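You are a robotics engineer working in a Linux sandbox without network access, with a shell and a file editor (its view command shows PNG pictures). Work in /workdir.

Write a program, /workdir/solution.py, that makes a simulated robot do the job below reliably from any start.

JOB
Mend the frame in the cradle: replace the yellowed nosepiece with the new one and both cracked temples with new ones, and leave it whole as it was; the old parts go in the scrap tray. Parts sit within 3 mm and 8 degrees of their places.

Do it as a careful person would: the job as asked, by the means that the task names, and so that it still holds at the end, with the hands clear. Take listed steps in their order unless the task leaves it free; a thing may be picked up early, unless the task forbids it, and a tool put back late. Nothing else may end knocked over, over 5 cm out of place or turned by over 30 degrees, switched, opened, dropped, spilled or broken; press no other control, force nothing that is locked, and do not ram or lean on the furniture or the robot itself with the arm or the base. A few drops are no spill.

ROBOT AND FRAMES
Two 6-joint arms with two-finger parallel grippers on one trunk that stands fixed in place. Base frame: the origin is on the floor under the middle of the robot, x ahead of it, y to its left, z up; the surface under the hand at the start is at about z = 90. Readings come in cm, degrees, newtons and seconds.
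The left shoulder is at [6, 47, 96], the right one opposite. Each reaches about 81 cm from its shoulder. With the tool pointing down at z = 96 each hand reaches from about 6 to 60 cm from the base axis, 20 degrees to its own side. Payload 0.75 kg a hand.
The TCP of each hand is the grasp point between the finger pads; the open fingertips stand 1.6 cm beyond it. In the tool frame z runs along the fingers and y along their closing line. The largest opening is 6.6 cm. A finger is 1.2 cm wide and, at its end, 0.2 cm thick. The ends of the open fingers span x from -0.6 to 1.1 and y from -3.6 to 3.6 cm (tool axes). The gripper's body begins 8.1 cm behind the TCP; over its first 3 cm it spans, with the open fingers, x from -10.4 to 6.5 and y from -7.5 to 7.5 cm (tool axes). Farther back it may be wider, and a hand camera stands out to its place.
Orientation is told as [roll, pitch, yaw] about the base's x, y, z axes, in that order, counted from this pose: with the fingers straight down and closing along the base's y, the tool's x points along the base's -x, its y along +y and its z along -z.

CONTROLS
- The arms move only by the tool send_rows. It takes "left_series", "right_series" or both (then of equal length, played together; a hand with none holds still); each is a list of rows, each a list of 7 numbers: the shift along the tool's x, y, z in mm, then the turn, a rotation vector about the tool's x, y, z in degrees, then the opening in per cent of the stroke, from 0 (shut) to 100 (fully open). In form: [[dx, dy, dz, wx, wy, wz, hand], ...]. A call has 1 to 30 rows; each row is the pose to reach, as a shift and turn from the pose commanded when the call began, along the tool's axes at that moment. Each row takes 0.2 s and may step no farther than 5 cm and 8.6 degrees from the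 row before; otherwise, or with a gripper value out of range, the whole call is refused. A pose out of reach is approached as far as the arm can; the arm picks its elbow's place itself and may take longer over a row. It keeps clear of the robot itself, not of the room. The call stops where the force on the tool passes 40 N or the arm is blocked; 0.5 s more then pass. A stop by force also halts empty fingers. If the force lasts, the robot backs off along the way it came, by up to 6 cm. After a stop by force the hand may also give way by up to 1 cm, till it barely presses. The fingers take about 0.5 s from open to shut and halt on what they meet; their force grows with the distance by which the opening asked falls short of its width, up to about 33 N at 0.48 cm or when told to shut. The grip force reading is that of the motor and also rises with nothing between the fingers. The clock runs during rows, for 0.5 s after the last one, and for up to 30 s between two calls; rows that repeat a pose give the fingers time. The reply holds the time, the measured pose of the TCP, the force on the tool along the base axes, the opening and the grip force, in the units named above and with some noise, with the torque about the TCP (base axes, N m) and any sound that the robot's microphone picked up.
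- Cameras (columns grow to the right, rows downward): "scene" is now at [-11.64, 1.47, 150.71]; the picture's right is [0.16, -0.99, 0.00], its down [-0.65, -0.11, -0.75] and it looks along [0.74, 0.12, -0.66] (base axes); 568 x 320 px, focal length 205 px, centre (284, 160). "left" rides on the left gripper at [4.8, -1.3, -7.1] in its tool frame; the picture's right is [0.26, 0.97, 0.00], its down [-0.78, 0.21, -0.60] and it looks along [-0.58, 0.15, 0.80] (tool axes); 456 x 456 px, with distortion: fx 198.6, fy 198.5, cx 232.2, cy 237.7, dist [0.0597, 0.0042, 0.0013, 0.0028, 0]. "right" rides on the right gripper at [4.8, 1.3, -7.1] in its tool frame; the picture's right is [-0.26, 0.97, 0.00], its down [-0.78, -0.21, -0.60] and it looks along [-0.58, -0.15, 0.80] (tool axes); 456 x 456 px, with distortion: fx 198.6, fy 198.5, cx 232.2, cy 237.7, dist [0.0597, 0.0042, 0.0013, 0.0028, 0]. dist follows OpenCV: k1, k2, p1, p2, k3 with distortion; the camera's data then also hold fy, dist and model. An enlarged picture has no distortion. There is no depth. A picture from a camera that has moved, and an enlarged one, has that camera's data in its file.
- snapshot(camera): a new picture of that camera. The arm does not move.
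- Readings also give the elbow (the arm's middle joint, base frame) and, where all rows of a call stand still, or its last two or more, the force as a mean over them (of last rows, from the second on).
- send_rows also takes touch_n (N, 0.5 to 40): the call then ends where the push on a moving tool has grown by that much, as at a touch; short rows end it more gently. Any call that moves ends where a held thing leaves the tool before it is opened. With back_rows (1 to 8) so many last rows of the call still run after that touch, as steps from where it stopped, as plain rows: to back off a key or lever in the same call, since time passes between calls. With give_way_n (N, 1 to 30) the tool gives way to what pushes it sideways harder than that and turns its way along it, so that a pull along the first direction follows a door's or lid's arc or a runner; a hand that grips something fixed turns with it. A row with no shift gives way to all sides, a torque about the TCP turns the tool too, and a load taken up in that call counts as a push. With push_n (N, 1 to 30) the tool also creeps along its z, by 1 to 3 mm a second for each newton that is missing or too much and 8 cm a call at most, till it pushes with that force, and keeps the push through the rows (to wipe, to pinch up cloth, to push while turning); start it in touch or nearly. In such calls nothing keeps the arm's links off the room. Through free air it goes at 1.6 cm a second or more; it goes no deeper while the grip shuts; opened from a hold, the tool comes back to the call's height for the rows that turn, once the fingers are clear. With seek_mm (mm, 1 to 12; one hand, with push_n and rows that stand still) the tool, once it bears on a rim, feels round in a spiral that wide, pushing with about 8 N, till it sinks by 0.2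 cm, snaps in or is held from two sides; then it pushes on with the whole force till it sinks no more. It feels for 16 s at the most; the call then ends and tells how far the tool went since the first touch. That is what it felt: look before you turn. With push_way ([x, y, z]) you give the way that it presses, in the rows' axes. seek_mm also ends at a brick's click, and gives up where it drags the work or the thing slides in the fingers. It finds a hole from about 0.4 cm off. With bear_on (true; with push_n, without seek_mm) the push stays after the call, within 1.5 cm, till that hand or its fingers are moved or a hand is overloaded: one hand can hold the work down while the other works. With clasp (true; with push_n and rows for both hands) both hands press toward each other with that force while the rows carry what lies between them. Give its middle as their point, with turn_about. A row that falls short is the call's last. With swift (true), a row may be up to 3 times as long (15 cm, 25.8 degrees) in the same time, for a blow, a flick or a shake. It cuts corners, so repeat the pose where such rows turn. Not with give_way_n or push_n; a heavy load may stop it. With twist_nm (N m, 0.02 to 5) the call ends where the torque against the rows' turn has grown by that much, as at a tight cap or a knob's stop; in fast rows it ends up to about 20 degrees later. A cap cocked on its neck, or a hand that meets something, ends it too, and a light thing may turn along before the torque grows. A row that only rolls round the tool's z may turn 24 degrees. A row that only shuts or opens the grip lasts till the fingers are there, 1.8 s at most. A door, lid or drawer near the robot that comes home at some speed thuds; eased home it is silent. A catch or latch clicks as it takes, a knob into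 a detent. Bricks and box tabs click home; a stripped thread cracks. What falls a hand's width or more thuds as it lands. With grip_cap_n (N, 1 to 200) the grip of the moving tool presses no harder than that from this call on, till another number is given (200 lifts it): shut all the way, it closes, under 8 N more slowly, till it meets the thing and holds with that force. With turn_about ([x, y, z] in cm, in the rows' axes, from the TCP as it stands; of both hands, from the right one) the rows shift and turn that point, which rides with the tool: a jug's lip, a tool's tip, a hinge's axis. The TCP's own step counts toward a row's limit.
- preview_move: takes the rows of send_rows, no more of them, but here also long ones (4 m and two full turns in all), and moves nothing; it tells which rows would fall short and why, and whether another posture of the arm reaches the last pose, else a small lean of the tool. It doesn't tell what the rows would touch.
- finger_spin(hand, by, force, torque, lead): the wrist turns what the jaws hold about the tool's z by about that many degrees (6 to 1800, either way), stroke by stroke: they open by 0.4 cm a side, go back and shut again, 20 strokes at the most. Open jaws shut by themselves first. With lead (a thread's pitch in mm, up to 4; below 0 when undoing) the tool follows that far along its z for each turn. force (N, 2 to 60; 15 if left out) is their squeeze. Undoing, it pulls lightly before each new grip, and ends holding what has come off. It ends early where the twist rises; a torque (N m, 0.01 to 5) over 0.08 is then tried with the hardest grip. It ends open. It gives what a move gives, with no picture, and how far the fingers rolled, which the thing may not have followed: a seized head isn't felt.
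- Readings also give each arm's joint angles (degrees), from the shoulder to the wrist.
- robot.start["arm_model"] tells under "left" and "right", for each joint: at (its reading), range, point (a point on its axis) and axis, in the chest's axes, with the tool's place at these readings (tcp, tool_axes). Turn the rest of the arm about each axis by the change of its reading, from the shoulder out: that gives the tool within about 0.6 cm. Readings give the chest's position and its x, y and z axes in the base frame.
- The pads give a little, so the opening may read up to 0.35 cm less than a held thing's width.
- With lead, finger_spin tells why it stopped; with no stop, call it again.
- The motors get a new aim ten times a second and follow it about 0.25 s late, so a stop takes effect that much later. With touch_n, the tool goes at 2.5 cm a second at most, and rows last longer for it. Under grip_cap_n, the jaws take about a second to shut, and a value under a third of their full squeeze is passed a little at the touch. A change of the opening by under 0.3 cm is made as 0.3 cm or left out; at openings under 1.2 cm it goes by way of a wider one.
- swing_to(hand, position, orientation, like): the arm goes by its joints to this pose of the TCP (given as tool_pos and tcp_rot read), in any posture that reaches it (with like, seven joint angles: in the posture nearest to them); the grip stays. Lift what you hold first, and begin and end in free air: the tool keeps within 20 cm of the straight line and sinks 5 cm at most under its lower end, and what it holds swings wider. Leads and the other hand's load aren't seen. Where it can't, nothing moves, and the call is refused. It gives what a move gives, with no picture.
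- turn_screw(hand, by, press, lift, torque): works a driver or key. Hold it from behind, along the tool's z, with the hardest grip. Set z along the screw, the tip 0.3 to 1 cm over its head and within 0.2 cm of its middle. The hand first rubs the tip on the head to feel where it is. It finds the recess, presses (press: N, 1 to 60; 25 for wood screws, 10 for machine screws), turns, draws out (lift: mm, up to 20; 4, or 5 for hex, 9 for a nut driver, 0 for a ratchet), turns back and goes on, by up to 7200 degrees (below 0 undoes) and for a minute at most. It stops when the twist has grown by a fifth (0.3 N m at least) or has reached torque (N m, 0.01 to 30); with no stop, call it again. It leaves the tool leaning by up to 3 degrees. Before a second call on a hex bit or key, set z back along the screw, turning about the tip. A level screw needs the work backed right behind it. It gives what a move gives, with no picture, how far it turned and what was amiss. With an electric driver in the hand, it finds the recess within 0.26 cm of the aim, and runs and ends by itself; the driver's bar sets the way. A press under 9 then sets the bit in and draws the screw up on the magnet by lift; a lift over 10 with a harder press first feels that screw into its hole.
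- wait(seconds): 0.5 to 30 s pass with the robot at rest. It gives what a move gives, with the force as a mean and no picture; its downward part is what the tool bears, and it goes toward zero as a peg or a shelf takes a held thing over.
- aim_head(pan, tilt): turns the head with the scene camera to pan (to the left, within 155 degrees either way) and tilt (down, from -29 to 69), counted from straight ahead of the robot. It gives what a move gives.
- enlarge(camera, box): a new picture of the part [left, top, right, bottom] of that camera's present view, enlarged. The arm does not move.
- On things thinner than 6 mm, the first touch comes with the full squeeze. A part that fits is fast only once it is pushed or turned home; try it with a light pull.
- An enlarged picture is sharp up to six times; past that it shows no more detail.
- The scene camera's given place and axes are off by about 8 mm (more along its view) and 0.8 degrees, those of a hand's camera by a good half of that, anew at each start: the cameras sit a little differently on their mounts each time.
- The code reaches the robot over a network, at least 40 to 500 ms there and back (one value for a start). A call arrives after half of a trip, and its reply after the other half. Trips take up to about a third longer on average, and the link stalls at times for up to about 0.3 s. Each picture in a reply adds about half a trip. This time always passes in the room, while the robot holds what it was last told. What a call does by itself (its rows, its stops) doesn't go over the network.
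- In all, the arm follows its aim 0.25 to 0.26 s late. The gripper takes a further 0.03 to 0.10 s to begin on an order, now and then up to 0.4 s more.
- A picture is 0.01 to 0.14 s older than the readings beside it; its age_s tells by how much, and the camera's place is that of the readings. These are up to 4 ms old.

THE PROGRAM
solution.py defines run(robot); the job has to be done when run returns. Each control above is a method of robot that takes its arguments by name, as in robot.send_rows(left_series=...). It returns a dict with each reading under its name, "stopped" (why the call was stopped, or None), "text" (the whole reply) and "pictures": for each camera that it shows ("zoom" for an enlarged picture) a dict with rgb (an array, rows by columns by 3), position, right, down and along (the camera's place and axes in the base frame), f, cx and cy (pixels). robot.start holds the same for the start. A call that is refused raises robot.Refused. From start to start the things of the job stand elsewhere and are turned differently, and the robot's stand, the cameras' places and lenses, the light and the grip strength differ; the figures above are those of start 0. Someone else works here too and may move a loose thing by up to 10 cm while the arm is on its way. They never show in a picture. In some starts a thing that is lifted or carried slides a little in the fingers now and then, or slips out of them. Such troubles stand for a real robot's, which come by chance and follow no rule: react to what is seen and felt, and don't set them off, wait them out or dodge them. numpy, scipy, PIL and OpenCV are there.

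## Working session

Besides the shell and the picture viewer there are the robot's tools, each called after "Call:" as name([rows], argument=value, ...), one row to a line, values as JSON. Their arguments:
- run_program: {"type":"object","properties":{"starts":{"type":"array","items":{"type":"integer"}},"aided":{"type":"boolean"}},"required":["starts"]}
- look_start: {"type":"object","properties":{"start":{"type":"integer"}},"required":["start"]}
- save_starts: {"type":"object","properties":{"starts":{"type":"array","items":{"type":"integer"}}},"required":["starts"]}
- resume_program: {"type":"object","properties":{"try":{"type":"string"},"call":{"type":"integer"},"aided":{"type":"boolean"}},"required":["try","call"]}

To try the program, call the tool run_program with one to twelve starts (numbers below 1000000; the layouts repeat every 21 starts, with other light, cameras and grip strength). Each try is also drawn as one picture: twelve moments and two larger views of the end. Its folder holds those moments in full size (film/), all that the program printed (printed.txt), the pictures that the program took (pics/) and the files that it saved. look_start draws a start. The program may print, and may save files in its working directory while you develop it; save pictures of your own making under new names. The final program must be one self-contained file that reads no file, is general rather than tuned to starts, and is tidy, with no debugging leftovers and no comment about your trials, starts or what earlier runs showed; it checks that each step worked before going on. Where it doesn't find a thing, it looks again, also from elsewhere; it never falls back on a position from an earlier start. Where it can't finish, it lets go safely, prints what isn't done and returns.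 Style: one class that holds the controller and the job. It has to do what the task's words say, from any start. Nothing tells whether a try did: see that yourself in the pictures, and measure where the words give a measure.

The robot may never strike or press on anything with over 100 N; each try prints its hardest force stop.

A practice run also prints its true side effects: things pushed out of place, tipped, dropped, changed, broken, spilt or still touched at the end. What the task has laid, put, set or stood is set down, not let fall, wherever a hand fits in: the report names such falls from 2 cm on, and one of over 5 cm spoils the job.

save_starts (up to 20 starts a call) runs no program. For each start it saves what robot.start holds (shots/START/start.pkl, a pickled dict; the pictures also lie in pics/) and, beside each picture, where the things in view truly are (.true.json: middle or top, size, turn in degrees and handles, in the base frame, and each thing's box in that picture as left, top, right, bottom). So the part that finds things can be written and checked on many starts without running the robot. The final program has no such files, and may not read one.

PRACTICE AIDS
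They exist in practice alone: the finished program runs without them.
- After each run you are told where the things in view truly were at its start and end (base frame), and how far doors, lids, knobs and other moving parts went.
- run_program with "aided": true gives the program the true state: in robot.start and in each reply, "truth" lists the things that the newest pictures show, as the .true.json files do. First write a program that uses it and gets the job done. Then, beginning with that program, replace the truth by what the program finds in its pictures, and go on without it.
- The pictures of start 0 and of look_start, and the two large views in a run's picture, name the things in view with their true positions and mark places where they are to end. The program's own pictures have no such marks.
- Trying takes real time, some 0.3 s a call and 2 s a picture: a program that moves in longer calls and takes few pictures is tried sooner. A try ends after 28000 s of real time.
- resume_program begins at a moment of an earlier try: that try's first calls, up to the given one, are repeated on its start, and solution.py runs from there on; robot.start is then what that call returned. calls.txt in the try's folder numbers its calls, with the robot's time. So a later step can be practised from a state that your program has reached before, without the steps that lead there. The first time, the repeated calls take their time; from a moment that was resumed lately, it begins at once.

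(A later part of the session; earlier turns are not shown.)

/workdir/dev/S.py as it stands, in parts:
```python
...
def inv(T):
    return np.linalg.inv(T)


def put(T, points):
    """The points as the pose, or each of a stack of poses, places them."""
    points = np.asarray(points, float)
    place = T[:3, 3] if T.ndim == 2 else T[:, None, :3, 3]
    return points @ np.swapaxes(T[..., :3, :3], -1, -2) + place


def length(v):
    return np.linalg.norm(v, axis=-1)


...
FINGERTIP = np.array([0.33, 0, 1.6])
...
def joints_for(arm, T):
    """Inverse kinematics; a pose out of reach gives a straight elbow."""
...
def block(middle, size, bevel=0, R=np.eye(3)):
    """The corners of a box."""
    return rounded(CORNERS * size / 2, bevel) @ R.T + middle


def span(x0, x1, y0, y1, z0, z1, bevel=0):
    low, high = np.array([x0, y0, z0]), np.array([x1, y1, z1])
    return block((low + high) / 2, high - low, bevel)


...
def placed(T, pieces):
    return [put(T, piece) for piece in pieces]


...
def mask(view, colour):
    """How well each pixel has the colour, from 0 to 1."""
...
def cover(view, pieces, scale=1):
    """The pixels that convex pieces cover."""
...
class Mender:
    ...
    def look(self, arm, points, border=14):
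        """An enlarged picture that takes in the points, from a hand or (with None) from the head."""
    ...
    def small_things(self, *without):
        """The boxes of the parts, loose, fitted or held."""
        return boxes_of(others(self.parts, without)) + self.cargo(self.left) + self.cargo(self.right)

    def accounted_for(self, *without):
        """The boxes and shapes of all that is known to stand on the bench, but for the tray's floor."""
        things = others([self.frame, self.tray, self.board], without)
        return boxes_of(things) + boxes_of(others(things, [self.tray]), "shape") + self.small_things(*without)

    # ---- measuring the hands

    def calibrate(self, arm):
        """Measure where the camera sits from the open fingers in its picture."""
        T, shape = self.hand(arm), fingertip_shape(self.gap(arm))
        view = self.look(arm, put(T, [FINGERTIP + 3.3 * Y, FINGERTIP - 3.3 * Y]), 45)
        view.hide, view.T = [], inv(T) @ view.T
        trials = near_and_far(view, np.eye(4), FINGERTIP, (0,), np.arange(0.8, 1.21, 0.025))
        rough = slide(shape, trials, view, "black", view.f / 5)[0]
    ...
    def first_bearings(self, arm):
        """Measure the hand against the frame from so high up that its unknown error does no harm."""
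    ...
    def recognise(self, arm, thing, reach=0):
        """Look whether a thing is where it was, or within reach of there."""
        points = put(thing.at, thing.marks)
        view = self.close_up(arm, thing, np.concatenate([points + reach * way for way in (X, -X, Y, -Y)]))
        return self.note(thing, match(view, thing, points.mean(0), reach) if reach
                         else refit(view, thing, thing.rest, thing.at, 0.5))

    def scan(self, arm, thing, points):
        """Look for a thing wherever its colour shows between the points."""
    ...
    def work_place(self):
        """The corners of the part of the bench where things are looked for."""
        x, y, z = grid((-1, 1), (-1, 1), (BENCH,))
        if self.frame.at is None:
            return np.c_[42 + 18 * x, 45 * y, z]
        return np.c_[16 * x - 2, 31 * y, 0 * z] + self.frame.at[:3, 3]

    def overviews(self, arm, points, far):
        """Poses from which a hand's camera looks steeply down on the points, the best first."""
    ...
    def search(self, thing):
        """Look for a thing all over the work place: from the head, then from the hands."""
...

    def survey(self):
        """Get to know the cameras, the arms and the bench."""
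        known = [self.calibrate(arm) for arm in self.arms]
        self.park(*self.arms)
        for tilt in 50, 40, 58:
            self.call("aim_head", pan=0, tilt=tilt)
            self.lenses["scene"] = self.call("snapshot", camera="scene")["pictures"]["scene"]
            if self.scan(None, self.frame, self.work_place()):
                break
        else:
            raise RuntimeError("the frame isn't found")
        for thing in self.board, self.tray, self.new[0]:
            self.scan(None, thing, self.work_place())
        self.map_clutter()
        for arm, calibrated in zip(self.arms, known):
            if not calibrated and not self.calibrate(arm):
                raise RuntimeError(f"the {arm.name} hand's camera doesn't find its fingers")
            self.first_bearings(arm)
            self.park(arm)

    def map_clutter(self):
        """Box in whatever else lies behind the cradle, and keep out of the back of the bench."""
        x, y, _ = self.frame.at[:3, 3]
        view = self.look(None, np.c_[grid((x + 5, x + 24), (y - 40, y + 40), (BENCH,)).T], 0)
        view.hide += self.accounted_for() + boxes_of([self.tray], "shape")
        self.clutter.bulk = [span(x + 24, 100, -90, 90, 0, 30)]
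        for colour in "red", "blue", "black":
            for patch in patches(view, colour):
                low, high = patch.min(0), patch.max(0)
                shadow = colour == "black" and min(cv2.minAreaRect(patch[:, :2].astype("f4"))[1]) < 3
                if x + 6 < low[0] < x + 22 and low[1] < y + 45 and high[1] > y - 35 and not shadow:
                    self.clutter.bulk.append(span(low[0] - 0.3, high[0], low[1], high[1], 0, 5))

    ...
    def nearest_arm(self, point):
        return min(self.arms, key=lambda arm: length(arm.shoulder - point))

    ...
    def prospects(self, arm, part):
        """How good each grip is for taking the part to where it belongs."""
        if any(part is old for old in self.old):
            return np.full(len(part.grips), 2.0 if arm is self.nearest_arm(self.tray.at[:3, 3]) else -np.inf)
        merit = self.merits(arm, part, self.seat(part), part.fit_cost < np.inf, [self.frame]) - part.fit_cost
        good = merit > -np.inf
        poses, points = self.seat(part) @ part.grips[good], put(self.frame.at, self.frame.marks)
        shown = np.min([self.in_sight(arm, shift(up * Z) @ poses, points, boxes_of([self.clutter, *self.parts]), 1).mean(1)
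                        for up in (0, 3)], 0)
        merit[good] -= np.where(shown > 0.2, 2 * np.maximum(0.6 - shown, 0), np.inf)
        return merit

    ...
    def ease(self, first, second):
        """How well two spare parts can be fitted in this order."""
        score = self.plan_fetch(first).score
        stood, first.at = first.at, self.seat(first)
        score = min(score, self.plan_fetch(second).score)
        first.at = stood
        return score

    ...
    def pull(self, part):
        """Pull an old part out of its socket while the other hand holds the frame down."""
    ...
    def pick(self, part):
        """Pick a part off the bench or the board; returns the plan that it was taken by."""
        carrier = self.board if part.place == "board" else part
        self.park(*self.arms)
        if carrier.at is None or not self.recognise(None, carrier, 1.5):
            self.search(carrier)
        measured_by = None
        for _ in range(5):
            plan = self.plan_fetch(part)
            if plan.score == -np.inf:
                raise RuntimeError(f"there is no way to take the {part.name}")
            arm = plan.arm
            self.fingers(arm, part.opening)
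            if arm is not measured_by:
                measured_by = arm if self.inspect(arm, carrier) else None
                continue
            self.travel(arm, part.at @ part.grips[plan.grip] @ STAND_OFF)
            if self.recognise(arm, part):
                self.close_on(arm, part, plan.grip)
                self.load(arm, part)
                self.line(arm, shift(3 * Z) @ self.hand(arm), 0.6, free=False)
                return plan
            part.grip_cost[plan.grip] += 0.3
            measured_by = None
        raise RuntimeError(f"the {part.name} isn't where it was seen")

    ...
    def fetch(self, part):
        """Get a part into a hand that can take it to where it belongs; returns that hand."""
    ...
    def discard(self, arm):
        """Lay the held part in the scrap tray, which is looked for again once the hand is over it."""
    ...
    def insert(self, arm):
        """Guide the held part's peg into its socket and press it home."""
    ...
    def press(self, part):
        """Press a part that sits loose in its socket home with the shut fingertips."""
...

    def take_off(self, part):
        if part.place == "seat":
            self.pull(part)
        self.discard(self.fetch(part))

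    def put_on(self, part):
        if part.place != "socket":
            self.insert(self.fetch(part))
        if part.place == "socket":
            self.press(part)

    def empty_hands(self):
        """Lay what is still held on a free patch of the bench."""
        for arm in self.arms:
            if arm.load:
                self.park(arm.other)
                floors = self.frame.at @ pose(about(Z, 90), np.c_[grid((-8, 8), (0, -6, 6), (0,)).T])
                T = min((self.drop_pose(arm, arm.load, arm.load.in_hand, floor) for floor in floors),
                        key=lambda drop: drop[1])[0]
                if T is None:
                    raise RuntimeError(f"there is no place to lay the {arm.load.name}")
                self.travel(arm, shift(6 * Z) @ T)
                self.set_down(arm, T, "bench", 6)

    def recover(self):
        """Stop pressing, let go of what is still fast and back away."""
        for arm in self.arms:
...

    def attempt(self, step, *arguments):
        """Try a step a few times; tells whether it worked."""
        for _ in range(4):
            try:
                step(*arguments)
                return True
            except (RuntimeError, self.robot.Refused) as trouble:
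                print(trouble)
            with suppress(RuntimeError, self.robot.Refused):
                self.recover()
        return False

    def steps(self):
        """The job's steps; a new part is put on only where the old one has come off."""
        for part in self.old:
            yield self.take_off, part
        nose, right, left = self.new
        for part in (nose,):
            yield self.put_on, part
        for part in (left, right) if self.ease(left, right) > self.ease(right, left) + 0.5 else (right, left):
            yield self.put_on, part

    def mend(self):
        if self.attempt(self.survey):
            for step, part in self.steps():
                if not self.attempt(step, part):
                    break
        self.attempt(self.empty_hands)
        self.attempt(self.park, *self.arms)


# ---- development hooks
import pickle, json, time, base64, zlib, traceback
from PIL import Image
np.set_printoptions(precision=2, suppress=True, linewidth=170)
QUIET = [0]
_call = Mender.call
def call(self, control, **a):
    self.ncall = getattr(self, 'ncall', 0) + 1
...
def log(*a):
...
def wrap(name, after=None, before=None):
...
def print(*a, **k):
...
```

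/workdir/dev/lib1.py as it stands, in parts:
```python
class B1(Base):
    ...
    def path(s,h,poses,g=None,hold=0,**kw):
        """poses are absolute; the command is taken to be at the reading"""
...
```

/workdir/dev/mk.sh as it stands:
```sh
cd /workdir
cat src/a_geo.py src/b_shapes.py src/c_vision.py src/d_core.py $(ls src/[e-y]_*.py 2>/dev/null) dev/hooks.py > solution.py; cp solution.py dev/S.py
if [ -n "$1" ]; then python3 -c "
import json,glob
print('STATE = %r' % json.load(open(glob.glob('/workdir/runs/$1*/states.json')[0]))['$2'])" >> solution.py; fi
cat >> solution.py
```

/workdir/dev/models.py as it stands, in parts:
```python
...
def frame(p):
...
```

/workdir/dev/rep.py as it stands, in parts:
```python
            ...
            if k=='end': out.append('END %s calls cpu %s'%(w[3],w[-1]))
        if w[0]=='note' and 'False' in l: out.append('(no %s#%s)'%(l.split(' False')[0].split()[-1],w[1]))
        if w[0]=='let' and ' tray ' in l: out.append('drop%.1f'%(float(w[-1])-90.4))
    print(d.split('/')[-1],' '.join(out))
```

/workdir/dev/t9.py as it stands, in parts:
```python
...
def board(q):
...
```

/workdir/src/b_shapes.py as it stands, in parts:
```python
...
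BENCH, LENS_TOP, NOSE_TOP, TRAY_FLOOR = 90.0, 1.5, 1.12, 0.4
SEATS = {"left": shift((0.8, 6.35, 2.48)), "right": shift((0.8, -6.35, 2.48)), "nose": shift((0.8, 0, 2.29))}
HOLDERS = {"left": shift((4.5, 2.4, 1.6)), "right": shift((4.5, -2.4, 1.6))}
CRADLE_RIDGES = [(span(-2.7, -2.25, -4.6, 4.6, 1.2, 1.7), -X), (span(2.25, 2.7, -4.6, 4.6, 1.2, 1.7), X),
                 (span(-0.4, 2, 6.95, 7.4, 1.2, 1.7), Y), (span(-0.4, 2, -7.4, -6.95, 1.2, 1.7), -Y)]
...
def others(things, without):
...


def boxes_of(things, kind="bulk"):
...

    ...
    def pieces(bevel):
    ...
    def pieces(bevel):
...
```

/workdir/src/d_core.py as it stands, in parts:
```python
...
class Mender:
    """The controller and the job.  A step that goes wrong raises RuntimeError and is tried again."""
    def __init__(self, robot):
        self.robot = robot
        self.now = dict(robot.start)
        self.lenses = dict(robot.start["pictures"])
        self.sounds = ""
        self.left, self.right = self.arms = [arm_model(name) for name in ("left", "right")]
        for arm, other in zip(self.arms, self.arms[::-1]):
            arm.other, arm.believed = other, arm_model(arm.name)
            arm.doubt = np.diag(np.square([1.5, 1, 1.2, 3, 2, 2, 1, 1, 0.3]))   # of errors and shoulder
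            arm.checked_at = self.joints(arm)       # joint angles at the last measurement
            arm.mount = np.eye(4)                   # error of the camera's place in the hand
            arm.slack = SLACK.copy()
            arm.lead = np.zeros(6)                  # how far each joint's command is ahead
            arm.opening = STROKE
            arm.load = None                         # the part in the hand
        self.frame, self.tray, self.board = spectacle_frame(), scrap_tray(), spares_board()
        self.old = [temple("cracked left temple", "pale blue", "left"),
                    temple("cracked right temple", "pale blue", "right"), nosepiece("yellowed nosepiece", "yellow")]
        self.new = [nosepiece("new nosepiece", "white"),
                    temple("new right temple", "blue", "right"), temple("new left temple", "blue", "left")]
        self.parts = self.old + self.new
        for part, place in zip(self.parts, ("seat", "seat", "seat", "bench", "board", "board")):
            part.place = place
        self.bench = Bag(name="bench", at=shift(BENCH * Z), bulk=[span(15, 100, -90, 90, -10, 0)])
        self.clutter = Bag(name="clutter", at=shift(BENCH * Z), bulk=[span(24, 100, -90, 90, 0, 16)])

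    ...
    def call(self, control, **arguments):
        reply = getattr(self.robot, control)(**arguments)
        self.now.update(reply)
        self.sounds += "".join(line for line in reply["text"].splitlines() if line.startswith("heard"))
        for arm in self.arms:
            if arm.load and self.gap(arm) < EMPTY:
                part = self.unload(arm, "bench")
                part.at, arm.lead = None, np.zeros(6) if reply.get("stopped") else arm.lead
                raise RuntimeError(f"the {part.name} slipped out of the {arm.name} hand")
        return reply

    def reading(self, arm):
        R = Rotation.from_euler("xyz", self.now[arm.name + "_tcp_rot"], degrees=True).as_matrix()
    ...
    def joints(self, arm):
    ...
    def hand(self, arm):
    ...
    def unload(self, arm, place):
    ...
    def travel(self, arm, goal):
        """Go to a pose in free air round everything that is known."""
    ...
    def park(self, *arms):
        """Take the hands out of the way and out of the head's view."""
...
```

```bash
cd /workdir; cat dev/fake.py dev/lay.py dev/r3.py dev/ed.py; ls runs | tail -12; ls runs/041_start86*/ | head -30
```

```text
from lay import *
from q1 import pic
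TRUE={0:((40,-1),(35.6,-16.8,-103),(49.3,-25.4,81)),1:((40,-1),(34.7,-22,-79),(50.3,-10.8,49)),2:((40,19),(41.2,-.4,-82),(46.6,27.6,0)),3:((40,-1),(43.5,-20.3,-94),(29,-25.9,-151)),
4:((40,19),(40.5,2.5,-81),(29.2,7.8,122)),5:((40,-1),(39.9,-21.9,-94),(30,-17,85)),6:((45,19),(41,2.5,-84),(35.3,17.3,-32)),7:((40,19),(35,.6,-90),(41.5,-6.3,78)),
8:((40,9),(39.3,-10.7,-79),(47.4,13.5,-134)),9:((40,-1),(35.5,-21.6,-80),(47.8,-2.7,50)),10:((40,-1),(40.9,-19.9,-78),(28.2,-1.5,-15)),11:((40,-1),(36.5,-19.2,-97),(48.1,-14.2,-94)),
12:((45,-6),(42.6,-25.7,-78),(35,-13.7,-80)),13:((40,-1),(42,-17.7,-70),(28.6,-4.8,22)),14:((40,19),(40.9,1.8,-76),(29.4,-.3,-87)),15:((40,-1),(35.9,-17.9,-83),(50.2,-11.6,72)),
16:((40,-1),(37.3,-19.7,-69),(46.8,-8.9,-175)),17:((40,14),(37.8,-8.2,-89),(46,4.2,-70)),18:((40,19),(37.7,3.5,-97),(35.1,-7.8,-107)),19:((40,9),(36.4,-12,-98),(49.5,4.2,10))}
class Fake:
    Refused=ValueError
    def __init__(s,start):
        d=glob.glob(f'/workdir/runs/02[78]_start{start}')[0]; fs=sorted(f[:-4] for f in glob.glob(d+'/pics/*.png'))
        s.scene=pic([f for f in fs if 'scene' in f][-1]); z=[pic(f) for f in fs if 'zoom' in f]; s.n=0
        s.start={**pickle.load(open(d+'/now.pkl','rb')),'pictures':{'scene':s.scene}}
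        f=s.scene['f']*6; s.f=f; s.c=(np.array([s.scene['cx'],s.scene['cy']])+.5)*6-.5
        M=np.zeros((1920,3408,3),'u1')
        for p in [s.scene]+z:
            k=f/p['f']; A=np.array([[k,0,s.c[0]-k*p['cx']],[0,k,s.c[1]-k*p['cy']]])
            W=cv2.warpAffine(p['rgb'],A,(3408,1920),flags=cv2.INTER_CUBIC); m=np.zeros(p['rgb'].shape[:2],'u1'); m[3:-3,3:-3]=1; m=cv2.warpAffine(m,A,(3408,1920),flags=cv2.INTER_NEAREST)
            M[m>0]=W[m>0]
        s.M=M
    def enlarge(s,camera,box):
        s.n+=1; l,t,r,b=[6*v for v in box]; k=568/(r-l); h=int(round((b-t)*k)); im=cv2.resize(s.M[t:b,l:r],(568,h),interpolation=cv2.INTER_AREA)
        return {'text':'','pictures':{'zoom':{**s.scene,'rgb':im,'f':s.f*k,'cx':(s.c[0]-l+.5)*k-.5,'cy':(s.c[1]-t+.5)*k-.5}}}
def layout(L,gone=(),off=(0,0)):
    m=mender(0); (x,y),b,n=TRUE[L]; ok=lambda T: Bag(share=1,count=99,T=T); O=shift((*off,0))
    m.note(m.frame,ok(O@shift((x,y,90)))); m.note(m.tray,ok(O@shift((x-.5,y+18.5,90)))); m.note(m.board,ok(O@pose(about(Z,b[2]+90),(*b[:2],90))))
    p=m.new[0]; p.at=O@lying(p,p.rest,n[2]+90,np.array([*n[:2],90])); x+=off[0]; y+=off[1]
    m.clutter.bulk=[span(x+24,100,-90,90,0,30),span(x+13.2,x+33,y-27,y-1,0,5),span(x+13.8,x+16,y+13,y+24,0,5),span(x+12,x+27,y+28,y+46,0,5)]
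    for k in gone: m.old[k].at=None; m.old[k].place='tray'
    return m
import sys,json,glob; sys.path.insert(0,'/workdir/dev')
from S import *
import S
def things(s):
    T={}
    for f in glob.glob(f'/workdir/shots/{s}/pics/*.true.json'):
        for t in json.load(open(f))['things']:
            if 'centre' in t and not any(u['centre']==t['centre'] for u in T.get(t['name'],[])): T.setdefault(t['name'],[]).append(t)
    return T
def ended(run,name='end'):
    d=glob.glob(f'/workdir/runs/{run}*')[0]; S.STATE=json.load(open(d+'/states.json'))[name]
    return S.resume(Bag(start=pickle.load(open(d+'/now.pkl','rb'))))
def mender(s,stage=0):
    T=things(s); m=Mender(Bag(start=pickle.load(open(f'/workdir/shots/{s}/start.pkl','rb')))); m.T=T
    x,y=T['glasses front'][0]['centre'][:2]; ok=lambda T: Bag(share=1,count=99,T=T); N=Mender.note
    S.log=lambda *a:None
    m.note(m.frame,ok(shift((x,y,90)))); m.note(m.tray,ok(shift((x-.5,y+18.5,90))))
    if 'spares board' in T: b=T['spares board'][0]; m.note(m.board,ok(pose(about(Z,b['yaw']+90),(*b['centre'][:2],90))))
    if 'new nosepiece' in T:
        b=T['new nosepiece'][0]; n=m.new[0]; n.at=lying(n,n.rest,b['yaw']+90,np.array(b['centre']))
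    m.clutter.bulk=[span(x+24,100,-90,90,0,30),span(x+13.2,x+33,y-27,y-1,0,5),span(x+13.8,x+16,y+13,y+24,0,5),span(x+12,x+27,y+28,y+46,0,5)]
    for p in m.old[:stage]: p.at=None; p.place='tray'
    for a in m.arms:
        P=pose(pointing(-45*a.side,10),(26,38*a.side,118)); m.now[a.name+'_tool_pos']=P[:3,3]; m.now[a.name+'_tcp_rot']=Rotation.from_matrix(P[:3,:3]@FINGERS_DOWN).as_euler('xyz',degrees=True)
    return m
from fake import *
for L in map(int,sys.argv[1:]):
    m=layout(L,(0,1,2)); n,r,l=m.new; out='%d'%L
    def d(p):
        q=m.plan_fetch(p)
        if q.score<-99: return ' %s NONE'%p.seat
        T=p.grips[q.grip]; k=describe(T).split('|')
        return ' | %s %s h%s %s %.1f%s'%(p.seat,q.arm.name[0],k[0].split()[-1],k[1][:-1],q.score,' aside' if q.spot is not None else '')
    out+=d(n); n.at=m.seat(n); n.place='seat'
    e=(m.ease(r,l),m.ease(l,r)); out+='  ease %.1f %.1f'%e
    for p in ((l,r) if e[1]>e[0]+.5 else (r,l)): out+=d(p); p.at=m.seat(p); p.place='seat'
    print(out,flush=True)
def sub(f,a,b,n=1):
    s=open(f).read(); assert s.count(a)>=1,(f,a); assert n==0 or s.count(a)==n,(f,a,s.count(a)); open(f,'w').write(s.replace(a,b))
def block(f,start,end,new):
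    s=open(f).read(); a=s.index(start); b=s.index(end,a+1) if end else len(s); open(f,'w').write(s[:a]+new+s[b:])
A,B,C,D,Ee,F,G=['/workdir/src/'+n for n in ('a_geo.py','b_shapes.py','c_vision.py','d_core.py','e_see.py','f_plan.py','g_job.py')]
H='/workdir/dev/hooks.py'
040_start81
040_start82
041_start100
041_start103
041_start84
041_start86
041_start87
041_start89
041_start90
041_start92
041_start95
041_start99
calls.txt
film
film.png
held273.pkl
held278.pkl
held283.pkl
held291.pkl
held301.pkl
held343.pkl
held348.pkl
held353.pkl
held363.pkl
held393.pkl
held398.pkl
held403.pkl
held411.pkl
log.txt
now.pkl
pics
printed.txt
sight273.jpg
sight278.jpg
sight283.jpg
sight291.jpg
sight301.jpg
sight343.jpg
sight348.jpg
sight353.jpg
sight363.jpg
sight393.jpg
```

```bash
cd /workdir; sed -n 82,90p runs/041_start86/calls.txt | cut -c1-700; sed -n 56,75p runs/041_start86/log.txt | cut -c1-160
```

```text
82 136.7 s enlarge
83 139.1 s send_rows
84 139.9 s send_rows
85 140.7 s send_rows
86 141.4 s send_rows
87 142.2 s send_rows
88 143.4 s send_rows
89 144.8 s send_rows
90 146.0 s send_rows
    bear 88 left 0 [ 0.05  0.02 -0.02] [-1.0, 1.6, 0.4]
    bear 90 right 0 [-0.05  0.02 -0.18] [0.1, 1.4, -1.8]
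  travel 93 right (26.0 -38.0 116.4 | 45 10 -0)
PULL cracked right temple left (40.5 11.7 98.2 | -91 62 0) hold (40.1 16.0 91.9 | 28 62 10) lever 1.4 gap 1.1 score 1.1
  travel 95 left (36.7 23.2 104.3 | -91 62 0)
  locate 96 left True (0.92, 319) [-0.02  0.02  0.01]
  travel 97 left (26.0 38.0 116.4 | -45 10 0)
  travel 99 right (33.8 17.1 95.3 | 28 62 10)
  locate 101 right True (0.81, 195) [0.05 0.03 0.08]
  travel 102 right (40.1 16.0 94.2 | 28 62 10)
   >> 107 stopped in row 2 (right hand): the force on the tool changed by as much as was asked; the commanded pose now lies on the row's line, as far along as t
   >> 108 stopped in row 5 (right hand): the force on the tool changed by as much as was asked; the commanded pose now lies on the row's line, as far along as t
  touch 108 [ 0.21 -0.02  0.18]
    bear 109 right -10 [ 0.01  0.08 -0.06] [0.4, 3.6, 12.2]
  travel 110 left (40.6 14.8 99.8 | -91 62 0)
  locate 111 left True (0.99, 90) [-0.08 -0.02  0.07]
  trim 115 [0.06] -> [-0.04  0.07 -0.07]
  gripped 116 0.73 [-0.03  0.07 -0.06]
    bear 117 right -11 [-0.06  0.07 -0.06] [0.1, 4.1, 11.6]
    bear 118 left 4 [ 0.   -0.   -0.01] [3.6, -1.7, -5.5]
```

```bash
cd /workdir; cp -r src dev/src_041; python3 - <<'E'
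import sys; sys.path.insert(0,'dev'); from ed import *
# hide the tray in scans
block(Ee,"    def accounted_for(self","    # ---- measuring the hands",'''    def accounted_for(self, *without):
        """The boxes and shapes of all that is known to stand on the bench."""
        things = others([self.frame, self.tray, self.board], without)
        return boxes_of(things) + boxes_of(things, "shape") + self.small_things(*without)

''')
sub(Ee,'view.hide += self.accounted_for() + boxes_of([self.tray], "shape")','view.hide += self.accounted_for()')
block(Ee,"    def survey(self):","    def map_clutter",'''    def shows(self, part, region):
        """Whether the head, or else a hand, sees some of a part's colour within convex pieces."""
        def seen_by(arm):
            view = self.look(arm, points, 20)
            pixel = (length(points.mean(0) - view.T[:3, 3]) / view.f) ** 2
            self.area = pixel * (mask(view, part.colour) * cover(view, region)).sum()  #DEV
            return pixel * (mask(view, part.colour) * cover(view, region)).sum() > 0.25

        points = np.concatenate(region)
        self.park(*self.arms)
        if seen_by(None):
            return True
        arm = self.nearest_arm(points.mean(0))
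        for T in self.overviews(arm, points, 22):
            self.travel(arm, T)
            if seen_by(arm):
                return True
        return False

    def survey(self):
        """Get to know the cameras, the arms and the bench."""
        known = [self.calibrate(arm) for arm in self.arms]
        self.park(*self.arms)
        for tilt in 50, 40, 58:
            self.call("aim_head", pan=0, tilt=tilt)
            self.lenses["scene"] = self.call("snapshot", camera="scene")["pictures"]["scene"]
            if all(thing.at is not None or self.scan(None, thing, self.work_place())
                   for thing in (self.frame, self.board, self.tray)):
                break
        if self.frame.at is None:
            raise RuntimeError("the frame isn't found")
        self.scan(None, self.new[0], self.work_place())
        self.map_clutter()
        for arm, calibrated in zip(self.arms, known):
            if not calibrated and not self.calibrate(arm):
                raise RuntimeError(f"the {arm.name} hand's camera doesn't find its fingers")
            self.first_bearings(arm)
            self.park(arm)
        for thing in self.board, self.tray:
            if thing.at is None:
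                self.search(thing)

''')
sub(G,'''        if carrier.at is None or not self.recognise(None, carrier, 1.5):
''','''        if carrier.at is None or (carrier is self.board and not self.recognise(None, carrier, 1.5)):
''')
block(G,"    def take_off(self, part):","    def empty_hands",'''    def take_off(self, part):
        """Pull an old part, scrap it, and see that it lies in the tray and not beside it."""
        if part.place == "seat":
            self.pull(part)
        if part.place != "tray":
            self.discard(self.fetch(part))
        self.park(*self.arms)
        if self.scan(None, part, self.work_place()) or not self.shows(part, placed(self.tray.at, [TRAY_INSIDE])):
            part.place = "bench"
            raise RuntimeError(f"the {part.name} isn't seen in the scrap tray")

    def put_on(self, part):
        """Fit a new part, and see that it stays on the frame."""
        if part.place not in ("socket", "seat"):
            self.insert(self.fetch(part))
        if part.place == "socket":
            self.press(part)
        if not self.shows(part, placed(part.at, part.bulk)):
            raise RuntimeError(f"the {part.name} isn't seen on the frame")

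''')
block(G,"    def attempt(self",None,'''    def attempt(self, step, *arguments):
        """Try a step a few times; tells whether it worked.  Whatever goes wrong, the hands back away."""
        for _ in range(4):
            try:
                step(*arguments)
                return True
            except Exception as trouble:
                print(trouble)
                if not isinstance(trouble, RuntimeError): print(traceback.format_exc()[-900:])  #DEV
            with suppress(RuntimeError, self.robot.Refused):
                self.recover()
        return False

    def steps(self):
        """The job's steps; a new part is put on only where the old one has come off."""
        def free(*parts):
            return [part for part in parts if all(old.seat != part.seat or old.place != "seat" for old in self.old)]

        nose, right, left = self.new
        yield from product([self.take_off], self.old)
        yield from product([self.put_on], free(nose))
        left_first = self.board.at is not None and self.ease(left, right) > self.ease(right, left) + 0.5
        yield from product([self.put_on], free(left, right) if left_first else free(right, left))

    def mend(self):
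        done = []
        if self.attempt(self.survey):
            for step, part in self.steps():
                if self.attempt(step, part):
                    done.append(part)
                elif not self.attempt(self.empty_hands):
                    break
        self.attempt(self.park, *self.arms)
        for part in others(self.old, done):
            print(f"Not done: the {part.name} isn't in the scrap tray.")
        for part in others(self.new, done):
            print(f"Not done: the {part.name} isn't fitted.")
''')
sub(A,'''HOLDERS = {''','''HOLDERS = {''',0) if False else None
sub(B,'''CRADLE_RIDGES =''','''TRAY_INSIDE = span(-9, 9, -5, 5, TRAY_FLOOR, 2)
CRADLE_RIDGES =''') if 'CRADLE_RIDGES =' in open(B).read() else sub(A,'''CRADLE_RIDGES =''','''TRAY_INSIDE = span(-9, 9, -5, 5, TRAY_FLOOR, 2)
CRADLE_RIDGES =''')
sub(D,'''                part = self.unload(arm, "bench")
                part.at, arm.lead = None, np.zeros(6) if reply.get("stopped") else arm.lead
''','''                part = self.unload(arm, "bench")
                over_tray = (np.abs(put(inv(self.tray.at) @ part.at, part.middle)) < TRAY_INSIDE.max(0))[:2].all()
                if over_tray and part.scrap:
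                    part.place = "tray"
                part.at, arm.lead = None, np.zeros(6) if reply.get("stopped") else arm.lead
''')
sub(D,'''            part.place = place
''','''            part.place, part.scrap = place, place == "seat"
''')
sub(F,'if any(part is old for old in self.old):','if part.scrap:')
open(H,'a').write('''
wrap('shows', lambda m, r, part, region: log('  shows', m.ncall, part.name, r, 'area %.2f' % m.area))
LINES = []
wrap('line', lambda m, r, a, goal, *k, **kk: LINES.append('    line %d miss %s dq %s lead %s slack %s F %s' % (m.ncall, put(m.hand(a), FINGERTIP) - put(goal, FINGERTIP), m.joints(a) - joints_for(a, goal), a.lead, a.slack, m.now[a.name + '_ft_force'])))
_settle = Mender.settle
def settle(self, *a, **k):
    try: return _settle(self, *a, **k)
    except RuntimeError:
        for l in LINES[-4:]: log(l)
        raise
Mender.settle = settle
''')
E
sed -i "s/        if w\[0\]=='let' and/        if w[0]=='shows': out.append('a'+w[-1])\n        if w[0]=='let' and/; s/if w\[0\]=='note' and 'False' in l:/if w[0]=='note' and 'False' in l and not (' 0.00 0 ' in l and 'new' not in l):/" dev/rep.py
bash dev/mk.sh <<'E'
def test(robot): Mender(robot).mend()
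E
python3 -c "import solution"
```

```text
(no output)
```

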